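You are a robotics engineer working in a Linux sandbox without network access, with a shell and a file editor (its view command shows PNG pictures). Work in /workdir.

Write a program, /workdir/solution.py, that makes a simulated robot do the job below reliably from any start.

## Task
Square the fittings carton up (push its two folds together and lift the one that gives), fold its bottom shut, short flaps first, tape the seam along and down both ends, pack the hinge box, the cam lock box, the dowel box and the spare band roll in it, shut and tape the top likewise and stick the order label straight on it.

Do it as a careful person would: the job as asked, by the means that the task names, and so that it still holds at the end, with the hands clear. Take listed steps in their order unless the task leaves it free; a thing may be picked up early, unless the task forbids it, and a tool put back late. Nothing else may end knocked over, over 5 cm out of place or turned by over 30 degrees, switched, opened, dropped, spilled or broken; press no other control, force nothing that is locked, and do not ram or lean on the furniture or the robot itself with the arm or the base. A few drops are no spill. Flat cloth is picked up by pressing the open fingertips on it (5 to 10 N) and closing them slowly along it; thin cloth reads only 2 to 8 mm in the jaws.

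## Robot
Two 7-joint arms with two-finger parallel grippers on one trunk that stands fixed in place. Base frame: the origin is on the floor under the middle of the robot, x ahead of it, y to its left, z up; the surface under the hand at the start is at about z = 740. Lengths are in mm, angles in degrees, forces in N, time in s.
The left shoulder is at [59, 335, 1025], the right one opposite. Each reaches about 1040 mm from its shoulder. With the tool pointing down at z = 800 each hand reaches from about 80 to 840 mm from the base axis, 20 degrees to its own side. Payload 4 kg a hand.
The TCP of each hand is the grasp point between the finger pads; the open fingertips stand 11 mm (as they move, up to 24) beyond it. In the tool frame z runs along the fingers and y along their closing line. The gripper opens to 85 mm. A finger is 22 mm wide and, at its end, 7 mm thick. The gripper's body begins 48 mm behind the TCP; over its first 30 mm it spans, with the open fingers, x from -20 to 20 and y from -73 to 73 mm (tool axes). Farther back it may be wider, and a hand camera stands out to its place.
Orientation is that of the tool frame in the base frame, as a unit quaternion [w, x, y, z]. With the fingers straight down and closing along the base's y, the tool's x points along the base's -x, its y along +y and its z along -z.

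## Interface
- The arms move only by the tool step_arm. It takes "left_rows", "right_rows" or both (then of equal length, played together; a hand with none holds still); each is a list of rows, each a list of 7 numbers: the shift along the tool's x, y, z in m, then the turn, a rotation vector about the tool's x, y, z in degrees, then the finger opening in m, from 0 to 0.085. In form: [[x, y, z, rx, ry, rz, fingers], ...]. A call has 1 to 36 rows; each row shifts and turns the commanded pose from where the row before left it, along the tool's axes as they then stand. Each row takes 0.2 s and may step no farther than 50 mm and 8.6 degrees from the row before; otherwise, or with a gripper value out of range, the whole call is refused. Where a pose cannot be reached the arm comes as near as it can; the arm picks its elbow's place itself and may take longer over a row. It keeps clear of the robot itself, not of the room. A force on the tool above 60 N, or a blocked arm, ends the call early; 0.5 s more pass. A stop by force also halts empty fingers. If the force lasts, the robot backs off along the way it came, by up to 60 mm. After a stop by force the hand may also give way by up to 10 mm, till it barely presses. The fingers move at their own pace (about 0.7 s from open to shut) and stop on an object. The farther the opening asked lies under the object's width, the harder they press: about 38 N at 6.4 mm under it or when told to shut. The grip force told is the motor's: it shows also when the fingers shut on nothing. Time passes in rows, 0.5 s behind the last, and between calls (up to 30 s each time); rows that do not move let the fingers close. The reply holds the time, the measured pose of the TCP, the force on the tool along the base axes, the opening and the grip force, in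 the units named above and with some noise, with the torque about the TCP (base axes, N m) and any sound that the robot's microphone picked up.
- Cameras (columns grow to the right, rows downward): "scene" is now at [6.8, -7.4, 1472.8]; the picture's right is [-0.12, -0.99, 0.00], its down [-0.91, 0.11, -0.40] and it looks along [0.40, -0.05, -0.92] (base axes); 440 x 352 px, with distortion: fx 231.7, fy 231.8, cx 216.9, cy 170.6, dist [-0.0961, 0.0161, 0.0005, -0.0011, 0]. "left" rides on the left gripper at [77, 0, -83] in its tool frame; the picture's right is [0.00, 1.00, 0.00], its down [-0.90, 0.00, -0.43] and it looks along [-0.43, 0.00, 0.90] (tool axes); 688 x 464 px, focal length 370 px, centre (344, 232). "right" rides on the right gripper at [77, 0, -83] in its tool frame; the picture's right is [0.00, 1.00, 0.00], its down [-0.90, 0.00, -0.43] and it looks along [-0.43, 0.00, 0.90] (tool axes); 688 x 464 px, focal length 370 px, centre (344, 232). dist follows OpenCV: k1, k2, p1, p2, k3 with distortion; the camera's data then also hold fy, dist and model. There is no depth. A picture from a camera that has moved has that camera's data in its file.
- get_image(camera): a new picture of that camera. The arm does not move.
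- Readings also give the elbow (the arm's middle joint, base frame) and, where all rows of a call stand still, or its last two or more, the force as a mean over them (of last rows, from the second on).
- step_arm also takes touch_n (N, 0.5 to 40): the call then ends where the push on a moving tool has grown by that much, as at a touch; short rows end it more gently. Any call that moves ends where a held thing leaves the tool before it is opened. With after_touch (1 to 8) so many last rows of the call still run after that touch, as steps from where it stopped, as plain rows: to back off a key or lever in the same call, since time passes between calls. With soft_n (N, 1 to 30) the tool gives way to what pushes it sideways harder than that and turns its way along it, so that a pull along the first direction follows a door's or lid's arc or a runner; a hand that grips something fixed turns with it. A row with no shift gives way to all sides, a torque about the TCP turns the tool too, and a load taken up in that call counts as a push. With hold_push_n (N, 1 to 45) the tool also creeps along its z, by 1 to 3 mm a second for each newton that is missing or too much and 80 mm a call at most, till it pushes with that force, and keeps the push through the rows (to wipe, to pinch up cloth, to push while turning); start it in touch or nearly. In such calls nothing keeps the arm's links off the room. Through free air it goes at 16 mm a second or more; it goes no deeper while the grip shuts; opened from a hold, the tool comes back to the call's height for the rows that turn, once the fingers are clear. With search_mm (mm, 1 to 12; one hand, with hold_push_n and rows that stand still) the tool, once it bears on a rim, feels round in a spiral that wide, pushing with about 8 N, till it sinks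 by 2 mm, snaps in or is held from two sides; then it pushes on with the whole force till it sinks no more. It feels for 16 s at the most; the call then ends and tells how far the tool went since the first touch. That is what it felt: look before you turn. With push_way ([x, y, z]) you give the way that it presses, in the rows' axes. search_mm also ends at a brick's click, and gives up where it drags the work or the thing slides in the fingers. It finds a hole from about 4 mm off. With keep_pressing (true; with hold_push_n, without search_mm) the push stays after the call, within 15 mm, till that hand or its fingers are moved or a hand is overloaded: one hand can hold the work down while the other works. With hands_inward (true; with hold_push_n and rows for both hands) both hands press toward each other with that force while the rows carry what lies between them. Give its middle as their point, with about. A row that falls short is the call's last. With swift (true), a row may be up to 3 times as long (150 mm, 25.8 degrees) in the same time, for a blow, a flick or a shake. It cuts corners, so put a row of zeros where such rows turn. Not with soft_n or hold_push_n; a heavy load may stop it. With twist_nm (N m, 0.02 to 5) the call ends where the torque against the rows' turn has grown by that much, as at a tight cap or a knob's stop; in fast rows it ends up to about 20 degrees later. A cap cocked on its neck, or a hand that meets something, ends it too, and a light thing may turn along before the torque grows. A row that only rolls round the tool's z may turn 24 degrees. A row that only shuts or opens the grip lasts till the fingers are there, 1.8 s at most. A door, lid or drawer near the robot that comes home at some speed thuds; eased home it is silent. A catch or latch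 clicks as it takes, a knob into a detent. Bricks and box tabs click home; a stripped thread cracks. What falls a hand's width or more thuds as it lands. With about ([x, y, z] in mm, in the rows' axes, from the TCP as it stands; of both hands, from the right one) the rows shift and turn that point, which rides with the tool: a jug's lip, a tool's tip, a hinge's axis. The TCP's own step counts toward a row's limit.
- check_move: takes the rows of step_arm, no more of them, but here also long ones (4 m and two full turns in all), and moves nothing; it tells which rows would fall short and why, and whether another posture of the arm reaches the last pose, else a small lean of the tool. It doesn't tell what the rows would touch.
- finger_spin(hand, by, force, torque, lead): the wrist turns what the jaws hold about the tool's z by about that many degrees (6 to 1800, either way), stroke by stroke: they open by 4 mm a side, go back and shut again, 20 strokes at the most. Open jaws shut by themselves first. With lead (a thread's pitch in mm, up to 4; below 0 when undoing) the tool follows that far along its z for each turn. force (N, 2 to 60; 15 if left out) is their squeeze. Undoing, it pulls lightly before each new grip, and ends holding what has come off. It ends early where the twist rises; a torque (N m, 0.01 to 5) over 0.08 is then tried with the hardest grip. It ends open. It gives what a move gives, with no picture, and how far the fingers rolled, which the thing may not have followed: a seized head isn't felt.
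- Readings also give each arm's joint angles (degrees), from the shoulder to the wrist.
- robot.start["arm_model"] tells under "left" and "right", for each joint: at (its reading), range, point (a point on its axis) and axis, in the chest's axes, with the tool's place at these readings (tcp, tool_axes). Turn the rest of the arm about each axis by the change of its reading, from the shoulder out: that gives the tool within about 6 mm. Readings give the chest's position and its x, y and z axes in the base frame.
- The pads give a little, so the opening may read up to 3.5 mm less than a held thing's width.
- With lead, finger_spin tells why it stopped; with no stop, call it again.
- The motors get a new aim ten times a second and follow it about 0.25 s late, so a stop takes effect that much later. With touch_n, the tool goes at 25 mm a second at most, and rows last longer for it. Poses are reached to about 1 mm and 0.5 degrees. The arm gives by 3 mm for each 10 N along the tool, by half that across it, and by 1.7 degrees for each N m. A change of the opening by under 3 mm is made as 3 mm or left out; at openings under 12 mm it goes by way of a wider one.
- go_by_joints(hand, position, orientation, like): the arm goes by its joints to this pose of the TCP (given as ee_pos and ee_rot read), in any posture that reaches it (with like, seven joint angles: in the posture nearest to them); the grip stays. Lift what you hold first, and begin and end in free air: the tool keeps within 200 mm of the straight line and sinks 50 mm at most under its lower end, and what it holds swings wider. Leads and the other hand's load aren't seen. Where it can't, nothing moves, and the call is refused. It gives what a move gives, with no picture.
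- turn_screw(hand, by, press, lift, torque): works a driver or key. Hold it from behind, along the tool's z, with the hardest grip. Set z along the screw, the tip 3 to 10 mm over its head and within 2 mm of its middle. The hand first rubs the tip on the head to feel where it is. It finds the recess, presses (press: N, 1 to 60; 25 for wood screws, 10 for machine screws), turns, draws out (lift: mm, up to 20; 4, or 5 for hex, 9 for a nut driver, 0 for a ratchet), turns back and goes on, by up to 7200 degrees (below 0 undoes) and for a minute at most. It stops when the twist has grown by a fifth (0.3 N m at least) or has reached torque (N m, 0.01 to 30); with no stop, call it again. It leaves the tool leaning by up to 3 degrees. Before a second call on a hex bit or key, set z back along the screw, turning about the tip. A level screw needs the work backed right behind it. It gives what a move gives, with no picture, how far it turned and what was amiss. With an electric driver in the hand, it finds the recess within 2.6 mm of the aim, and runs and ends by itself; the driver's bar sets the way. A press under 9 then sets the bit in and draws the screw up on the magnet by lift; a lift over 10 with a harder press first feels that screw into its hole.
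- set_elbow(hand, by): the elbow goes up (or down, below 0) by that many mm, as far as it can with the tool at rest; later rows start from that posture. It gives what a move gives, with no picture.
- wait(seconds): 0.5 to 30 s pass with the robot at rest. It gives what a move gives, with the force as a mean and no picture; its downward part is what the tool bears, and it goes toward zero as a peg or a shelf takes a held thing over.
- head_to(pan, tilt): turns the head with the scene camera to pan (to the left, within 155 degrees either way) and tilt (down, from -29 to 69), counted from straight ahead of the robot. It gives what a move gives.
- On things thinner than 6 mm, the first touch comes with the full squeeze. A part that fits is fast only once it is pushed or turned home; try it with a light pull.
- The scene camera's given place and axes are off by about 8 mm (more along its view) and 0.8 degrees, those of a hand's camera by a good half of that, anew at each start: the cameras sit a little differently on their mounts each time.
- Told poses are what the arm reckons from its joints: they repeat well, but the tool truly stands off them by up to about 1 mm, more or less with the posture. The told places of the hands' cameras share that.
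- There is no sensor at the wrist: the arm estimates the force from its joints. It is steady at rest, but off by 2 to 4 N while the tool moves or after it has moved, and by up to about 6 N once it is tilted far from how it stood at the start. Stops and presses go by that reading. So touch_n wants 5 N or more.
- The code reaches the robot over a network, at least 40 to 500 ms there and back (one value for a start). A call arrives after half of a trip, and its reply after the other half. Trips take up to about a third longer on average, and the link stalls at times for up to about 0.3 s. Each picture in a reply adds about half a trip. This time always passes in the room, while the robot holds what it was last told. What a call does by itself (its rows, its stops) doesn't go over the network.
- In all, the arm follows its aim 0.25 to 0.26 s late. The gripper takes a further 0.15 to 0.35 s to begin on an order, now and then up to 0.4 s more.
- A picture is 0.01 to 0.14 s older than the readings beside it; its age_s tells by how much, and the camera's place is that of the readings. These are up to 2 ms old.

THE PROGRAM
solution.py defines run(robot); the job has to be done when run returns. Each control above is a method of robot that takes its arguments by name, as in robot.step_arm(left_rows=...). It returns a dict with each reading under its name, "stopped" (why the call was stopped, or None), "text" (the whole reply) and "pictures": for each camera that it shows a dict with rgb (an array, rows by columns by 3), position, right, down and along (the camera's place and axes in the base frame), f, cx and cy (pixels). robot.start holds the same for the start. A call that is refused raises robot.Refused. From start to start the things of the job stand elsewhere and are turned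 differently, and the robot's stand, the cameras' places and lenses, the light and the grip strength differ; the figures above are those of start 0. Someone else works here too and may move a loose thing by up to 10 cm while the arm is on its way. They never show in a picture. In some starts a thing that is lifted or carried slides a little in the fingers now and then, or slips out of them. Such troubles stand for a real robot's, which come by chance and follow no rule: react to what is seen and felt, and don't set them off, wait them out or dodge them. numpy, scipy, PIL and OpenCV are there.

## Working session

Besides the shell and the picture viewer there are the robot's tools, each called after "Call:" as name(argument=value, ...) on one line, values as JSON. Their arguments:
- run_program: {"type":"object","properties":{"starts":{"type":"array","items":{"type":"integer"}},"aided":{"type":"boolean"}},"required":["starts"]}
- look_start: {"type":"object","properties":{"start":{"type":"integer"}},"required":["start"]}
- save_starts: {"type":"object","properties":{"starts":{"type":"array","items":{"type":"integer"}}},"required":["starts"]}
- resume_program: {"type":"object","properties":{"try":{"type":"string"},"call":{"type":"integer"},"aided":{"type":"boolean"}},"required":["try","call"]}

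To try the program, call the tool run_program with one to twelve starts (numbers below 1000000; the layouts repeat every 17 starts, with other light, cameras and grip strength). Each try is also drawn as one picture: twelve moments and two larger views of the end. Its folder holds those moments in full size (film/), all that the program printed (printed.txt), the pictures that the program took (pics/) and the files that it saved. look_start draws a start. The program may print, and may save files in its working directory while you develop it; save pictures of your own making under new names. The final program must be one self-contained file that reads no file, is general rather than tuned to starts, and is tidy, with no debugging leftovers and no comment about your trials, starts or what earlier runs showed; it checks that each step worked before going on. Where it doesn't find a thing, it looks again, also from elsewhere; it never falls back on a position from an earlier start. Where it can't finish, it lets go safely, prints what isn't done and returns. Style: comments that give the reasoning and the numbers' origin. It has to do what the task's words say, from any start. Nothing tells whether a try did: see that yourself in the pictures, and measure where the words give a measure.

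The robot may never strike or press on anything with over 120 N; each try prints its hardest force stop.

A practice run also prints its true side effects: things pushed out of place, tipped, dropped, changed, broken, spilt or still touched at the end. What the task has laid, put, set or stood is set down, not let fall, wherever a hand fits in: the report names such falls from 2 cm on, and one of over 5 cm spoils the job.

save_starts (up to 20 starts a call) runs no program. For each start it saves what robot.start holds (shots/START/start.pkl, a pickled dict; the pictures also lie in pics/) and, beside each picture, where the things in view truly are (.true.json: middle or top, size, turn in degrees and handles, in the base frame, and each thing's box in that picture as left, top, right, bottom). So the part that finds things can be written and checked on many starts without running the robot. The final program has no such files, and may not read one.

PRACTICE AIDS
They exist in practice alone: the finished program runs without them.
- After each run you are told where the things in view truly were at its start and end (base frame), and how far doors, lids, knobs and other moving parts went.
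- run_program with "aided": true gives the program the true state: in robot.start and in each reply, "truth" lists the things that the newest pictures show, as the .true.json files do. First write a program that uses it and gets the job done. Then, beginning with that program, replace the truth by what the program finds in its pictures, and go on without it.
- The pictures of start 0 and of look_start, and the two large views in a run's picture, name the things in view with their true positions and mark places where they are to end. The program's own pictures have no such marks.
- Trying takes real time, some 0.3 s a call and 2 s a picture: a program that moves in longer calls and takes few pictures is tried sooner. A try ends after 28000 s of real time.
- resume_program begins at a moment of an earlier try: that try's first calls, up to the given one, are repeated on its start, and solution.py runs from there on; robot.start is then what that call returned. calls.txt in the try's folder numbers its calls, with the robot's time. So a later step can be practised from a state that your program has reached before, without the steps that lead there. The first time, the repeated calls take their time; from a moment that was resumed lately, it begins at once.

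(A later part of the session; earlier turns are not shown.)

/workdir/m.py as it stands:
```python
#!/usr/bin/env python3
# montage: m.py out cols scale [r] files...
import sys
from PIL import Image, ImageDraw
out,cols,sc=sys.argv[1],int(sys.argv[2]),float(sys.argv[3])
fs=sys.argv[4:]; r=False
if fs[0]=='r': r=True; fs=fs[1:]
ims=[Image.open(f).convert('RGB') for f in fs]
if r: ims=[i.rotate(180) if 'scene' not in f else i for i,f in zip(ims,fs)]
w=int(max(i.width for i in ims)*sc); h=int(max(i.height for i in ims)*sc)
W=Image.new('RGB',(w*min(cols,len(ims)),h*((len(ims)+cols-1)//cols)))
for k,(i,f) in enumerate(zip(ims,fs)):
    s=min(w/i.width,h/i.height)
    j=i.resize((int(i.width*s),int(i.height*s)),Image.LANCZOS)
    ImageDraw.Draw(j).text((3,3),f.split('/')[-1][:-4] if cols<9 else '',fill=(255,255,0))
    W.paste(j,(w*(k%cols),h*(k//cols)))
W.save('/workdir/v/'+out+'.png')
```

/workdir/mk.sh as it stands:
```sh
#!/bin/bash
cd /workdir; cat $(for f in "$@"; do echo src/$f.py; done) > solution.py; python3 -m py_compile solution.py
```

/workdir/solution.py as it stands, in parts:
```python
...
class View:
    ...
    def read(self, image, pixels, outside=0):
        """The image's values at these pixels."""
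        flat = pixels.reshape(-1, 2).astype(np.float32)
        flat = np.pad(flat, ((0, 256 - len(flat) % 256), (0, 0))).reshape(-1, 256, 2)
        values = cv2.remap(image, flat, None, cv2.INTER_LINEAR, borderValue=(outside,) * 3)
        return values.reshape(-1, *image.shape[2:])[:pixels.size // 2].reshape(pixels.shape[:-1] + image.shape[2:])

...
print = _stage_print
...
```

View /workdir/v/a.png

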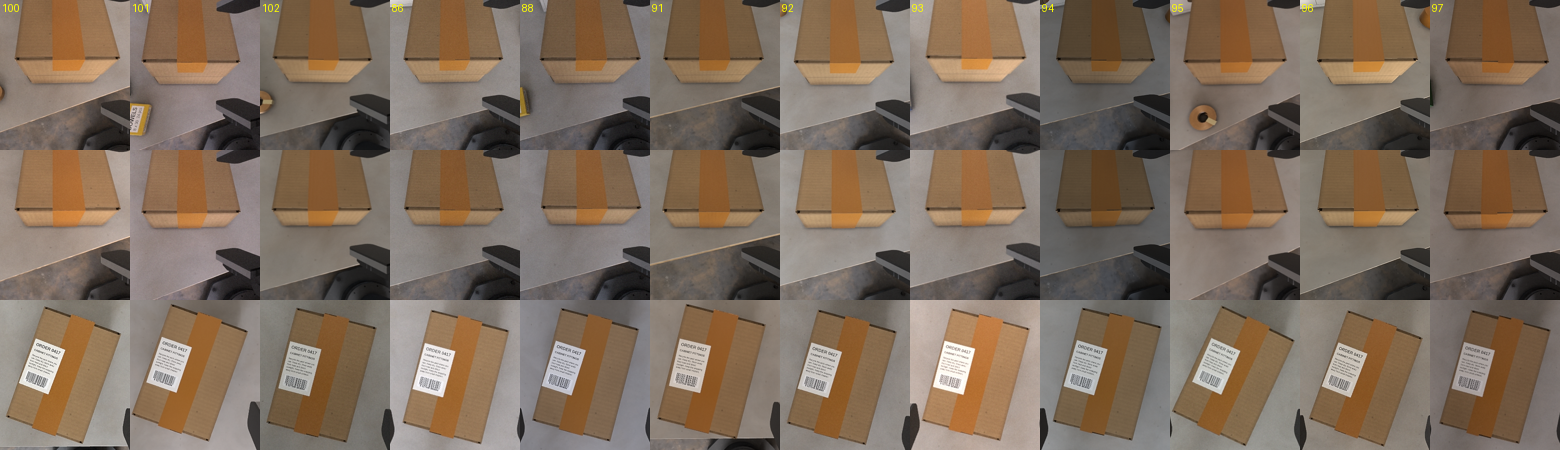

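```bash
cd /workdir && grep -h "see spare" runs/064_start{97,101}/log.txt | cut -c1-110; ./m.py a 1 0.8 $(ls runs/064_start97/o*spa_NO.jpg | head -1) $(ls runs/064_start101/o*spa_NO.jpg | tail -1); grep -h "see spare" runs/06[124]_start*/log.txt | awk '{print $3,$4}' | sort | uniq -c | sort -k3,3 -k2,2n | awk '{printf "%s:%s x%s  ", $3,$2,$1}'
```

```text
  see spare  0.8 l+r+s sh [77 26 19 16 25 0] [589 345 740] y-2.7    err [-2 -0] -7.7 cpu 2.7
  see spare  0.8 l+r+s sh [77] [589 345 740] y-2.7   moved [-0 0] 0 err [-2 -0] -7.7 cpu 0.1
  see spare  0.6 l sh [64 62 16 19 16 19 18 0 0] [589 345 740] y-2.7   moved [-0 0] 0 err [-2 0] -7.7 cpu 0.3
  see spare  0.8 l sh [71 75 9 29 36 29 15 0 0] [589 345 740] y-2.7   moved [-0 -1] 0 err [-2 -0] -7.7 cpu 0.4
  see spare  0.0 l+r+s sh [7 7 7 7 17 7 3 0 0] [399 496 740] y0.0   moved [0 0] 0 err [-2 -1] -5.0 cpu 2.1
  see spare  0.0 l+r+s sh [7 3 7 13 7 20 3 0 0] [399 496 740] y0.0   moved [0 0] 0 err [-2 -1] -5.0 cpu 2.2
  see spare  0.0 l+r+s sh [7 7 7 13 7 20 3 0 0] [399 496 740] y0.0   moved [0 0] 0 err [-2 -1] -5.0 cpu 2.1
  see spare  0.8 l+r+s sh [78] [397 497 740] y0.0   moved [-2 1] 0 err [-4 -0] -5.0 cpu 0.1
  see spare  0.8 l sh [82] [400 499 740] y0.0   moved [3 2] 0 err [-1 2] -5.0 cpu 0.0
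  see spare  0.7 l sh [71 73 18 17 32 20 29 0 0] [400 498 740] y0.0   moved [-0 -1] 0 err [-1 1] -5.0 cpu 0.4
  see spare  0.0 l+r+s sh [27 10 27 30 23 0 0]   cpu 1.8
  see spare  0.6 l+r+s sh [62 43 50 43 43 0] [453 474 740] y5.1    err [0 -2] 8.1 cpu 2.0
  see spare  0.9 l sh [86] [452 477 740] y5.1   moved [-1 3] 0 err [-1 1] 8.1 cpu 0.0
  see spare  0.7 l sh [69 76 16 18 16 25 21 0 0] [452 476 740] y5.1   moved [-0 -0] 0 err [-1 0] 8.1 cpu 0.4
  see spare  0.0 l+r+s sh [23 20 17 10 10 13 3 0 0 0 0] [452 477 740] y5.1   moved [0 0] 0 err [-6 4] -0.9 cpu
  see spare  0.7 l+r+s sh [73] [458 471 740] y5.1   moved [6 -5] 0 err [0 -2] -0.9 cpu 0.1
  see spare  0.7 l sh [70 66 21 21 7 17 20 0 0] [457 473 740] y5.1   moved [-1 2] 0 err [-1 0] -0.9 cpu 0.2
  see spare  0.7 l sh [71 70 14 24 40 25 15 0 0] [456 473 740] y5.1   moved [-0 0] 0 err [-2 0] -0.9 cpu 0.4
l:0.6 x6  l:0.7 x60  l:0.8 x36  l:0.9 x7  l:1.0 x1  l+r+s:0.0 x37  l+r+s:0.5 x2  l+r+s:0.6 x7  l+r+s:0.7 x8  l+r+s:0.8 x29  l+r+s:0.9 x16  
```

View /workdir/v/a.png

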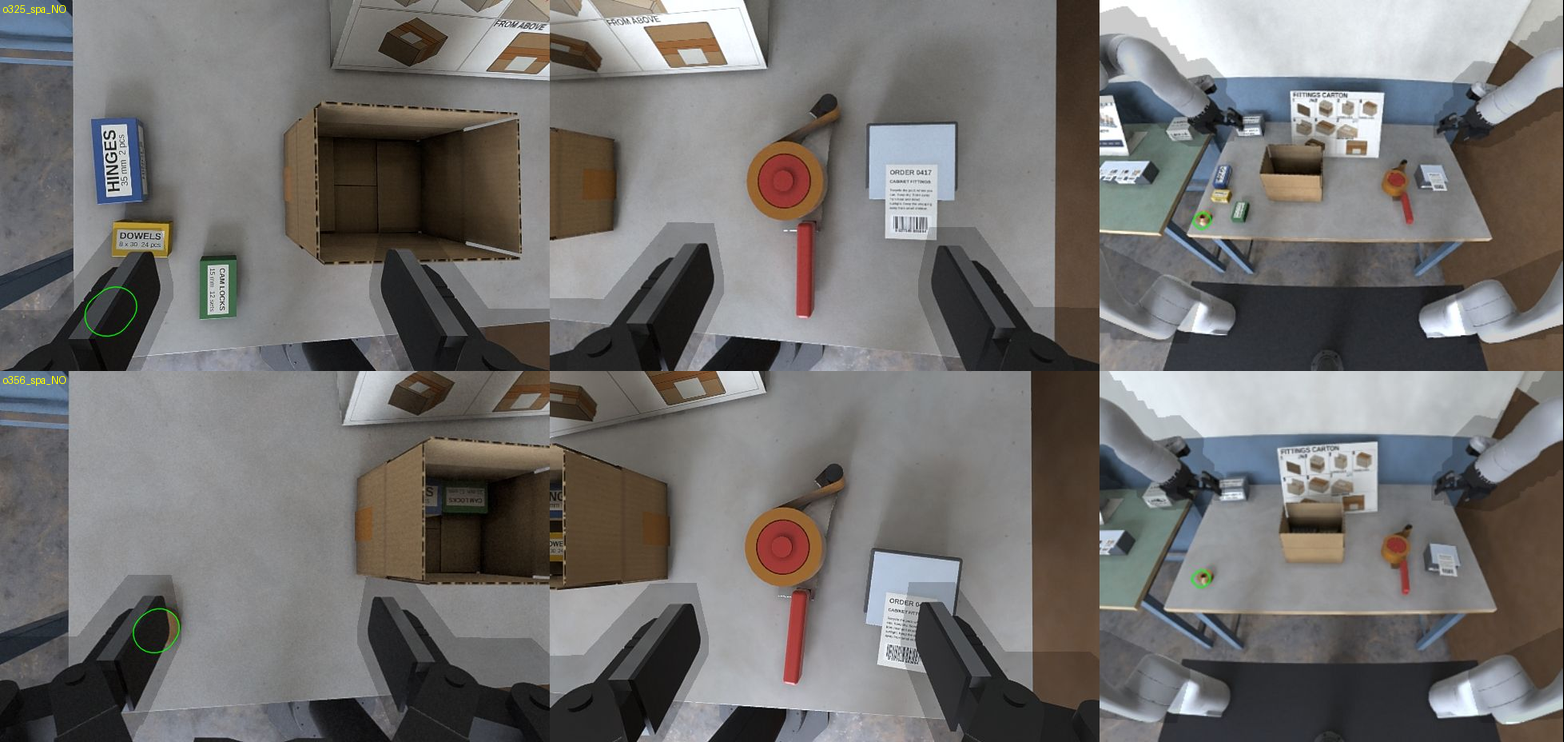

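```bash
cd /workdir && ./mk.sh core eyes skills job && wc -l solution.py && (python3 -m pyflakes solution.py 2>&1 | head); awk 'length>132{print FILENAME":"NR": "length}' solution.py | wc -l; awk 'length>132{print NR": "$0}' solution.py; grep -n "open(\|pickle\|imwrite\|truth\|print(" solution.py; grep -n -i "#.*\(trial\|start [0-9]\|run [0-9]\|earlier\|TODO\|debug\)" solution.py; python3 - <<'EOF'
import ast,re
t=open('/workdir/solution.py').read(); tree=ast.parse(t)
names=[n.name for n in ast.walk(tree) if isinstance(n,(ast.FunctionDef,ast.ClassDef))]+[x.id for n in tree.body if isinstance(n,ast.Assign) for tt in n.targets for x in ast.walk(tt) if isinstance(x,ast.Name)]
print('unused:',[n for n in set(names) if len(re.findall(r'\b%s\b'%n,t))<2])
EOF
```

```text
2356 solution.py
python3.13: No module named pyflakes
4
966:         fits = [self.match(GUN, model, views, hidden, place) for model in models for place in search(model, views, hidden, spots)[:2]]
1444:     body.move(mm=30, rest=0, **{hand: [shifted(pose, 80 * Z), body.arm[hand].within_reach(shifted(pose, grasp.carrying_height() * Z))]})
1766:     grips = [eyes.place[other].put(footprint(good_size(eyes, other))[1]) for other in GOODS if other in eyes.place and other != name]
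2246:             inside = name in self.maybe_inside if name in missing else self.stage == 7 and self.over_carton(eyes.place[name].middle, 0)
1752:def footprint(size):
1764:    under, fingers = footprint(good_size(eyes, name))
1766:    grips = [eyes.place[other].put(footprint(good_size(eyes, other))[1]) for other in GOODS if other in eyes.place and other != name]
2341:                print(f'Trying to {self.steps[stage][0]}: {trouble}.')
2349:            print(f'Clearing the hands: {trouble}.')
2352:        print('Not done: ' + '; '.join(undone) + '.' if undone else 'The carton is packed, taped and labelled.')
unused: []
```

```bash
cd /workdir && ls && wc -l solution.py
```

```text
__pycache__
cs.py
dev
ed.py
ends.py
ev.sh
fake.py
feas.py
feas2.py
fit.py
fit2.py
fv.sh
kin.py
lab.py
last.sh
lay.py
lg.sh
m.py
mk.sh
pics
res.sh
runs
see.sh
sh.sh
shots
solution.py
src
src_047
src_050
src_054
src_056
src_058
src_059
src_060
src_062
src_064
src_old
start0
sub.py
summ.py
summ2.py
t1.py
t10.py
t11.py
t12.py
t13.py
t14.py
t15.py
t16.py
t17.py
t18.py
t19.py
t2.py
t20.py
t3.py
t4.py
t5.py
t6.py
t9.py
tables.json
ut.py
v
vt.py
2356 solution.py
```

```bash
cd /workdir && cat mk.sh && cat ends.py && sed -n 1,420p solution.py
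```

```text
#!/bin/bash
cd /workdir; cat $(for f in "$@"; do echo src/$f.py; done) > solution.py; python3 -m py_compile solution.py
#!/usr/bin/env python3
# ends.py RUN : per start, the last right picture (label) and the two bare_seam pictures
import sys,glob,re,json
import numpy as np
from PIL import Image, ImageDraw
tiles=[]
for d in sorted(glob.glob(f'runs/{sys.argv[1]}_start*')):
    key=lambda f:int(f.split('/')[-1].split('_')[0])
    r=sorted(glob.glob(d+'/pics/*_right.png'),key=key)[-1]
    seams=[]
    for f in sorted(glob.glob(d+'/pics/*_left.png'),key=key):
        j=json.load(open(f[:-3]+'json')); a=j.get('along') or j.get('forward')
        if abs(a[2]+.884)<.006 and a[0]>.3: seams.append((round(j['position'][2]>1095),f))
    last={k:f for k,f in seams}
    col=Image.new('RGB',(130,450))
    for k,f in enumerate([last.get(1),last.get(0)]):
        if f: col.paste(Image.open(f).crop((60,80,500,384)).rotate(-90 if 0 else 90,expand=True).resize((130,150)),(0,150*k))
    col.paste(Image.open(r).crop((204,72,484,392)).resize((130,150)),(0,300))
    ImageDraw.Draw(col).text((2,2),d.split('start')[1],fill=(255,255,0)); tiles.append(np.array(col))
Image.fromarray(np.hstack(tiles)).save('v/a.png')
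"""Squares up, folds, tapes, packs and labels the fittings carton with two arms.

Each thing is known as a few convex solids of one colour. Their outlines are fitted to the pictures before every
step, since things may be moved. The carton goes through a fixed row of forms, so the same fit checks that the
last step worked and, after a mishap, tells where to go on. Lengths are in mm, angles in degrees, forces in N.
"""
import math
import re
from contextlib import suppress
from itertools import product

import cv2
import numpy as np
from scipy.optimize import least_squares
from scipy.spatial import KDTree
from scipy.spatial.distance import cdist
from scipy.spatial.transform import Rotation

LEFT, RIGHT = 'left', 'right'
HANDS = (LEFT, RIGHT)
SIDE = {LEFT: 1, RIGHT: -1}
X, Y, Z = np.eye(3)
TABLE = 740.0


class Trouble(Exception):
    """A step did not work out."""


class Slipped(Trouble):
    """What a hand carried has left its fingers."""


class FellShort(Trouble):
    """A hand did not get where it was sent."""


class Refusal(Trouble):
    """The robot would not make a move."""


def expect(good, what):
    if not good:
        raise Trouble(what)


# ---------------------------------------------------------------- geometry

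def vec(*a):
    return np.array(a, float)


def norm(v):
    return float(np.linalg.norm(v))


def unit(v):
    return np.asarray(v, float) / norm(v)


def sin(a):
    return math.sin(math.radians(a))


def cos(a):
    return math.cos(math.radians(a))


def wrap(a, period=360):
    return (a + period / 2) % period - period / 2


def heading(yaw):
    return vec(cos(yaw), sin(yaw), 0)


def yaw_of(v):
    return math.degrees(math.atan2(v[1], v[0]))


def turned(axis, angle):
    return Rotation.from_rotvec(unit(axis) * math.radians(angle)).as_matrix()


def rotvec(R):
    return Rotation.from_matrix(R).as_rotvec()


def matrix(rv):
    return Rotation.from_rotvec(rv).as_matrix()


def skew(vectors):
    """The matrices of the cross products with these vectors."""
    return np.tensordot(vectors, [[[0, 0, 0], [0, 0, -1], [0, 1, 0]], [[0, 0, 1], [0, 0, 0], [-1, 0, 0]],
                                  [[0, -1, 0], [1, 0, 0], [0, 0, 0]]], 1)


def frame(z, x):
    """Tool axes with the fingers along z and the camera on the side of x."""
    z = unit(z)
    x = unit(x - z * (z @ x))
    return np.column_stack([x, np.cross(z, x), z])


def leaning(way, angle):
    """Direction of fingers that point down and, by angle, toward way."""
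    return -Z * cos(angle) + way * sin(angle)


def tip_length(opening):
    """How far the fingertips stand beyond the TCP; they swing on an arc."""
    return float(np.interp(opening, [0, 20, 40, 60, 85], [23, 23.5, 21.8, 18, 10.3]))


def by_tip(point, R, opening=0):
    """The pose that has the middle between the fingertips at point."""
    return point - R[:, 2] * tip_length(opening), R, opening


def shifted(pose, by):
    return (pose[0] + by,) + tuple(pose[1:])


def despite(slide, pose):
    """The pose that brings a thing which has slid in the fingers to where it would be at pose."""
    R = pose[1] @ turned(Y, -slide[2])
    return (pose[0] - R @ (slide[0], 0, slide[1]), R) + tuple(pose[2:])


class Place:
    """A thing's middle and yaw; u runs along it and w across, to the left of u."""

    def __init__(self, x, y, z, yaw):
        self.middle, self.yaw = vec(x, y, z), yaw
        self.u, self.w = heading(yaw), heading(yaw + 90)

    def at(self, u=0, w=0, z=0):
        return self.middle + u * self.u + w * self.w + z * Z

    def put(self, points):
        """From the thing's own axes into the robot's."""
        return self.middle + points @ np.array([self.u, self.w, Z])

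    def near(self, other, mm, deg):
        return norm((other.middle - self.middle)[:2]) < mm and abs(wrap(other.yaw - self.yaw, 180)) < deg

    def but(self, z=None, yaw=None):
        return Place(*self.middle[:2], self.middle[2] if z is None else z, self.yaw if yaw is None else yaw)

    def toward(self, other, f):
        return Place(*self.middle + f * (other.middle - self.middle), self.yaw + f * (other.yaw - self.yaw))

    def facing(self, yaw):
        """The same place of a symmetric thing, with u as near to yaw as can be."""
        return self.but(yaw=yaw + wrap(self.yaw - yaw, 180))


# ---------------------------------------------------------------- the arms

UPPER_ARM, FOREARM, WRIST = 421.0, 315.0, 308.0     # by the arm model; the last is from the wrist's bend to the TCP
END_MARGIN = vec(20, 15, 20, 6, 20, 12, 20)         # degrees that each joint should stay off its ends
NEAR, FAR = 250, 730    # wrist to shoulder, with the elbow at the ends of its range


class Arm:
    """Kinematics from the robot's own arm model, to choose poses that it can follow."""

    def __init__(self, model, chest):
        self.q0 = vec(*model['at'])
        self.limit, self.middle = np.max(model['range'], 1), np.mean(model['range'], 1)
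        self.points = np.array(model['point']) + chest
        self.axes = np.array([unit(a) for a in model['axis']])
        self.cross = skew(self.axes)
        self.tcp = vec(*model['tcp']) + chest
        self.tool = matrix(rotvec(np.array(model['tool_axes']).T))
        self.shoulder = self.points[1]
        self.wall = -700        # y of the wall on the right

    def forward(self, q):
        R, t, points, axes = np.eye(3), np.zeros(3), [], []
        for p, a, K, d in zip(self.points, self.axes, self.cross, np.radians(q - self.q0)):
            points.append(R @ p + t)
            axes.append(R @ a)
            R = R @ (np.eye(3) + math.sin(d) * K + (1 - math.cos(d)) * K @ K)
            t = points[-1] - R @ p
        return R @ self.tcp + t, R @ self.tool, np.array(points), np.array(axes)

    def _jacobian(self, q):
        p, R, points, axes = self.forward(q)
        return p, R, np.vstack([np.einsum('ijk,ik->ji', skew(axes), p - points) / 300, axes.T])

    def follow(self, q, pose):
        """The joints at pose and the miss in mm, if the arm goes there from q by the least joint motion, as it does."""
        for _ in range(12):
            p, R, J = self._jacobian(q)
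            miss = np.r_[(pose[0] - p) / 300, rotvec(pose[1] @ R.T)]
            if norm(miss) < .005:
                break
            dq = J.T @ np.linalg.solve(J @ J.T + 1e-4 * np.eye(6), miss * min(1, .25 / norm(miss)))
            q = np.clip(q + np.degrees(dq), -self.limit + 2 * self.middle, self.limit)
        return q, 300 * norm(miss)

    def swivel(self, q):
        """How far the elbow is swung outward from straight up, about the line from shoulder to wrist."""
        points = self.forward(q)[2]
        line = unit(points[5] - points[1])
        up = unit(Z - line * line[2])
        elbow = points[3] - points[1]
        return math.degrees(math.atan2(elbow @ np.cross(up, line) * np.sign(self.shoulder[1]), elbow @ up))

    def postures(self, pose, bend=1):
        """Joint angles for a pose with the elbow swung out by various angles, and the wrist bent that way (1 or -1).

        They are worked out for an arm without its small offsets, which stands straight up at zero, and then refined."""
        out = pose[0] - WRIST * pose[1][:, 2] - self.shoulder
        line, d = unit(out), np.clip(norm(out), NEAR, FAR)
        up = unit(Z - line * line[2])
        along = (d * d + UPPER_ARM ** 2 - FOREARM ** 2) / (2 * d)
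        _, upright, _, axes = self.forward(np.zeros(7))
        for swivel in (0, 15, 28, 40, 52, 65, 80):
            aside = cos(swivel) * up + sin(swivel) * np.cross(up, line) * np.sign(self.shoulder[1])
            elbow = along * line + math.sqrt(UPPER_ARM ** 2 - along ** 2) * aside
            upper, fore = frame(elbow, line), frame(d * line - elbow, -elbow)
            a, b, c = Rotation.from_matrix(fore.T @ pose[1] @ upright.T).as_euler('ZYZ', True)
            q = vec(*Rotation.from_matrix(upper).as_euler('ZYZ', True), math.degrees(math.acos(upper[:, 2] @ fore[:, 2])),
                    a + 90 - 90 * bend, bend * b, c + 90 - 90 * bend)
            q, miss = self.follow(wrap(q) * np.sign(axes.sum(1)), pose)
            if miss < 2 and (abs(q - self.middle) < self.limit - self.middle - 3).all():
                yield q

    def strain(self, q, poses):
        """How badly the arm follows the poses from q: misses, joints near their ends, the elbow near the wall
        or the table, inward or far out, the upper arm so upright that the shoulder may go over, and the forearm turned over."""
        worst = 0
        for pose in poses:
            q, miss = self.follow(q, pose)
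            ends = np.maximum(0, abs(q - self.middle) - (self.limit - self.middle - END_MARGIN))
            swivel, joints = self.swivel(q), self.forward(q)[2]
            wall = max(0, self.wall + 90 - joints[:, 1].min(), TABLE + 190 - joints[3, 2])
            worst = max(worst, max(0, miss - 2) + (ends ** 2).sum() / 15 + (wall / 8) ** 2
                        + (max(0, 10 - swivel) / 8) ** 2 + (max(0, swivel - 50) / 20) ** 2
                        + (np.clip(16 - q[1], 0, 22) / 3.5) ** 2 + (max(0, abs(q[4]) - 105) / 12) ** 2)
        return worst

    def room(self, *poses):
        """The least margin of the poses in mm: to the wrist's reach, and at 4 mm a degree to the end of its bend."""
        margins = []
        for p, R, *_ in poses:
            out = p - WRIST * R[:, 2] - self.shoulder
            d = np.clip(norm(out), NEAR, FAR)
            elbow = math.acos((FOREARM ** 2 + d * d - UPPER_ARM ** 2) / (2 * FOREARM * d))
            bend = math.degrees(math.acos(unit(out) @ R[:, 2]) - .8 * elbow)
            margins += [FAR - norm(out), norm(out) - NEAR - 20, 4 * (self.limit[5] - bend)]
        return min(margins)

    def within_reach(self, pose):
        """The pose, shifted toward or away from the shoulder as far as it needs."""
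        out = unit(pose[0] - WRIST * pose[1][:, 2] - self.shoulder)
        tries = [shifted(pose, d * out) for d in (0, -15, 15, -30, 30, -50, 50, -75, 75, -100, 100, -130)]
        return max(tries, key=lambda t: min(self.room(t), 15))


class Body:
    """The robot, moved by absolute poses (position, axes, opening); None leaves a part as it is."""

    def __init__(self, robot):
        self.robot, self.now = robot, dict(robot.start)
        chest = vec(*self.now['chest position'])
        self.arm = {h: Arm(self.now['arm_model'][h], chest) for h in HANDS}
        self.aim = {h: (*self.pose(h), self.opening(h)) for h in HANDS}
        self.carrying, self.width = {}, {}      # by hand: the name of the thing, and the opening on it
        self.grasp, self.heard = None, ''       # how the gun is held; the sounds of late

    def call(self, name, **arguments):
        try:
            reply = getattr(self.robot, name)(**arguments)
        except self.robot.Refused as refusal:
            raise Refusal(f'the robot refused {name}: {refusal}')
        self.now.update(reply)
        self.heard += ' '.join(re.findall('heard:(.*)', reply['text']))
        stop = reply.get('stopped') or ''
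        if stop:    # any stop sets the aims of both hands to where they are
            self.aim = {h: (*self.pose(h), self.aim[h][2]) for h in HANDS}
        for h in self.carrying:
            if ('left the tool' in stop and h + ' hand' in stop or self.now[h + '_grip_force'] < 4
                    or self.opening(h) < self.width[h] / 2 - 1):
                raise Slipped(f'the {self.carrying.pop(h)} slipped out of the fingers')
        return reply

    def hold(self, hand, name):
        self.carrying[hand], self.width[hand] = name, self.opening(hand)

    def pose(self, hand):
        w, x, y, z = self.now[hand + '_ee_rot']
        return vec(*self.now[hand + '_ee_pos']), Rotation.from_quat([x, y, z, w]).as_matrix()

    def opening(self, hand):
        return self.now[hand + '_opening']

    def joints(self, hand):
        return vec(*self.now[hand + '_joint angles'])

    def lag(self, hand):
        """How far the tool is held off its aim: about 0.7 mm per newton, and less noisy than the force."""
        return self.pose(hand)[0] - self.aim[hand][0]

    def wait(self, seconds):
        self.call('wait', seconds=seconds)

    def _rows(self, ways, mm, deg):
        """Cuts ways of equal length into steps of at most mm and deg."""
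        rows, last = [], dict(self.aim)
        for goals in zip(*ways.values()):
            legs, n = {}, 1
            for h, goal in zip(ways, goals):
                new = tuple(a if b is None else b for a, b in zip(last[h], (*goal, None, None)))
                shift, turn = new[0] - last[h][0], rotvec(last[h][1].T @ new[1])
                n = max(n, math.ceil(max(norm(shift) / mm, math.degrees(norm(turn)) / deg) - 1e-6))
                legs[h], last[h] = (last[h], shift, turn, new[2]), new
            rows += [{h: (old[0] + shift * k / n, old[1] @ matrix(turn * k / n), opening)
                      for h, (old, shift, turn, opening) in legs.items()} for k in range(1, n + 1)]
        return rows

    def move(self, mm=40, deg=7, rest=1, touch=None, **ways):
        """Moves the named hands together through a pose or a list of poses each.

        Returns whether it ended at a touch."""
        ways = {h: way if isinstance(way, list) else [way] for h, way in ways.items()}
        rows = self._rows(ways, mm, deg)
        rows += rows[-1:] * rest
        stops = 0
        while rows:
            before, batch = dict(self.aim), {h + '_rows': [] for h in rows[0]}
            for row in rows[:36]:
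                for h, (p, R, opening) in row.items():
                    p0, R0, _ = self.aim[h]
                    step = [*R0.T @ (p - p0) / 1000, *np.degrees(rotvec(R0.T @ R)), min(opening, 85) / 1000]
                    batch[h + '_rows'].append([float(v) for v in step])
                    self.aim[h] = row[h]
            stop = self.call('step_arm', **batch, **({'touch_n': touch} if touch else {}))['stopped']
            if not stop:
                rows = rows[36:]
                continue
            if touch and 'as much as was asked' in stop:
                return True
            expect('left the tool' in stop and stops < 4, stop)
            # Two fingertips that only rested on card count as a grip too: go on from there.
            stops += 1
            done = re.search(r'row (\d+)', stop)
            rows = [{**before, **row} for row in rows[min(int(done[1]) if done else len(rows), len(rows), 36) - 1:]]
            rows = self._rows({h: [rows[0][h]] for h in HANDS}, mm, deg) + rows[1:]
        short = [h for h in ways if norm(self.lag(h)) > 24]
        for h in short:
            self.aim[h] = (*self.pose(h), self.aim[h][2])
        if short:
            raise FellShort(f'the {short[0]} hand did not get where it was sent')
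        return False

    def feel(self, **ways):
        """Moves slowly where nothing should be, and stops at a push of 12 N, well over the reading's drift."""
        expect(not self.move(mm=5, deg=3, touch=12, **ways), 'something is in the way')

    def shift(self, mm=40, rest=1, **shifts):
        self.move(mm=mm, rest=rest, **{h: (self.aim[h][0] + by,) for h, by in shifts.items()})

    def grip(self, hand, opening):
        self.move(rest=3, **{hand: (None, None, opening)})

    def route(self, hand, goal):
        """The strain and the poses of a way to goal through free air, rolling the way round that suits the wrist."""
        arm, (p0, R0, _) = self.arm[hand], self.aim[hand]
        axis = np.cross(R0[:, 2], goal[1][:, 2])
        tilt = axis / (norm(axis) + 1e-9) * math.atan2(norm(axis), R0[:, 2] @ goal[1][:, 2])
        roll = yaw_of(((matrix(tilt) @ R0).T @ goal[1])[:, 0])
        routes = []
        for r in (roll, roll - math.copysign(360, roll)):
            way = [arm.within_reach((p0 + f * (goal[0] - p0), matrix(f * tilt) @ R0 @ turned(Z, f * r), *goal[2:]))
                   for f in np.arange(1, 8) / 8] + [goal]
            routes.append((arm.strain(self.joints(hand), way) + abs(r) / 100, way))
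            if routes[0][0] < 4:
                break
        return min(routes, key=lambda route: route[0])

    def by_joints(self, hand, pose, like):
        """Where that is refused, the arm has to find a posture as it goes."""
        try:
            self.call('go_by_joints', hand=hand, position=pose[0].tolist(), like=like.tolist(),
                      orientation=np.roll(Rotation.from_matrix(pose[1]).as_quat(), 1).tolist())
            self.aim[hand] = (*pose[:2], self.aim[hand][2])
        except Refusal:
            pass

    def settle(self, hand, poses):
        """In free air: takes the posture from which the arm follows these poses best, if that gains anything."""
        arm, q, here = self.arm[hand], self.joints(hand), self.aim[hand]
        now = arm.strain(q, poses)
        if now < 2:
            return
        options = [(arm.strain(other, poses) + norm(other - q) / 100, other, here)
                   for bend in (1, -1) for other in arm.postures(here, bend)
                   if abs(other - q).max() < 100 or norm(arm.forward((q + other) / 2)[0] - here[0]) < 70]
        # Turning the wrist over swings the tool wide, so that is done high over the table and away from the other hand.
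        raised = [arm.within_reach(shifted(here, f * max(0, 1150 - here[0][2]) * Z)) for f in (1, .5)]
        high = next((pose for pose in raised if arm.strain(q, [(p, here[1]) for p in np.linspace(here[0], pose[0], 6)])
                     < arm.strain(q, [here]) + 15), here)
        alone = all(norm(high[0] - self.aim[h][0]) > 220 for h in HANDS if h != hand)
        if alone and hand not in self.carrying and min([now] + [option[0] for option in options]) > 8:
            options += [(arm.strain(other, [here] + poses) + 5, other, high)
                        for bend in (1, -1) for other in arm.postures(high, bend)]
        strain, best, pose = min(options, key=lambda option: option[0], default=(now, q, here))
        if strain < now - 1:
            if pose is not here:
                self.move(**{hand: pose})
            self.by_joints(hand, pose, best)
            if pose is not here:
                self.move(rest=2, **{hand: here})

    def fly(self, **goals):
        """Takes each hand through free air to a pose, or to the first of a list, ready for the rest of it."""
```

```bash
cd /workdir && awk 'length>132{print FILENAME": "FNR": "length": "$0}' src/core.py src/eyes.py src/skills.py src/job.py; diff <(cat src/core.py src/eyes.py src/skills.py src/job.py) solution.py && echo same
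```

```text
src/eyes.py: 528: 134:         fits = [self.match(GUN, model, views, hidden, place) for model in models for place in search(model, views, hidden, spots)[:2]]
src/skills.py: 441: 136:     body.move(mm=30, rest=0, **{hand: [shifted(pose, 80 * Z), body.arm[hand].within_reach(shifted(pose, grasp.carrying_height() * Z))]})
src/skills.py: 763: 133:     grips = [eyes.place[other].put(footprint(good_size(eyes, other))[1]) for other in GOODS if other in eyes.place and other != name]
src/job.py: 285: 135:             inside = name in self.maybe_inside if name in missing else self.stage == 7 and self.over_carton(eyes.place[name].middle, 0)
same
```

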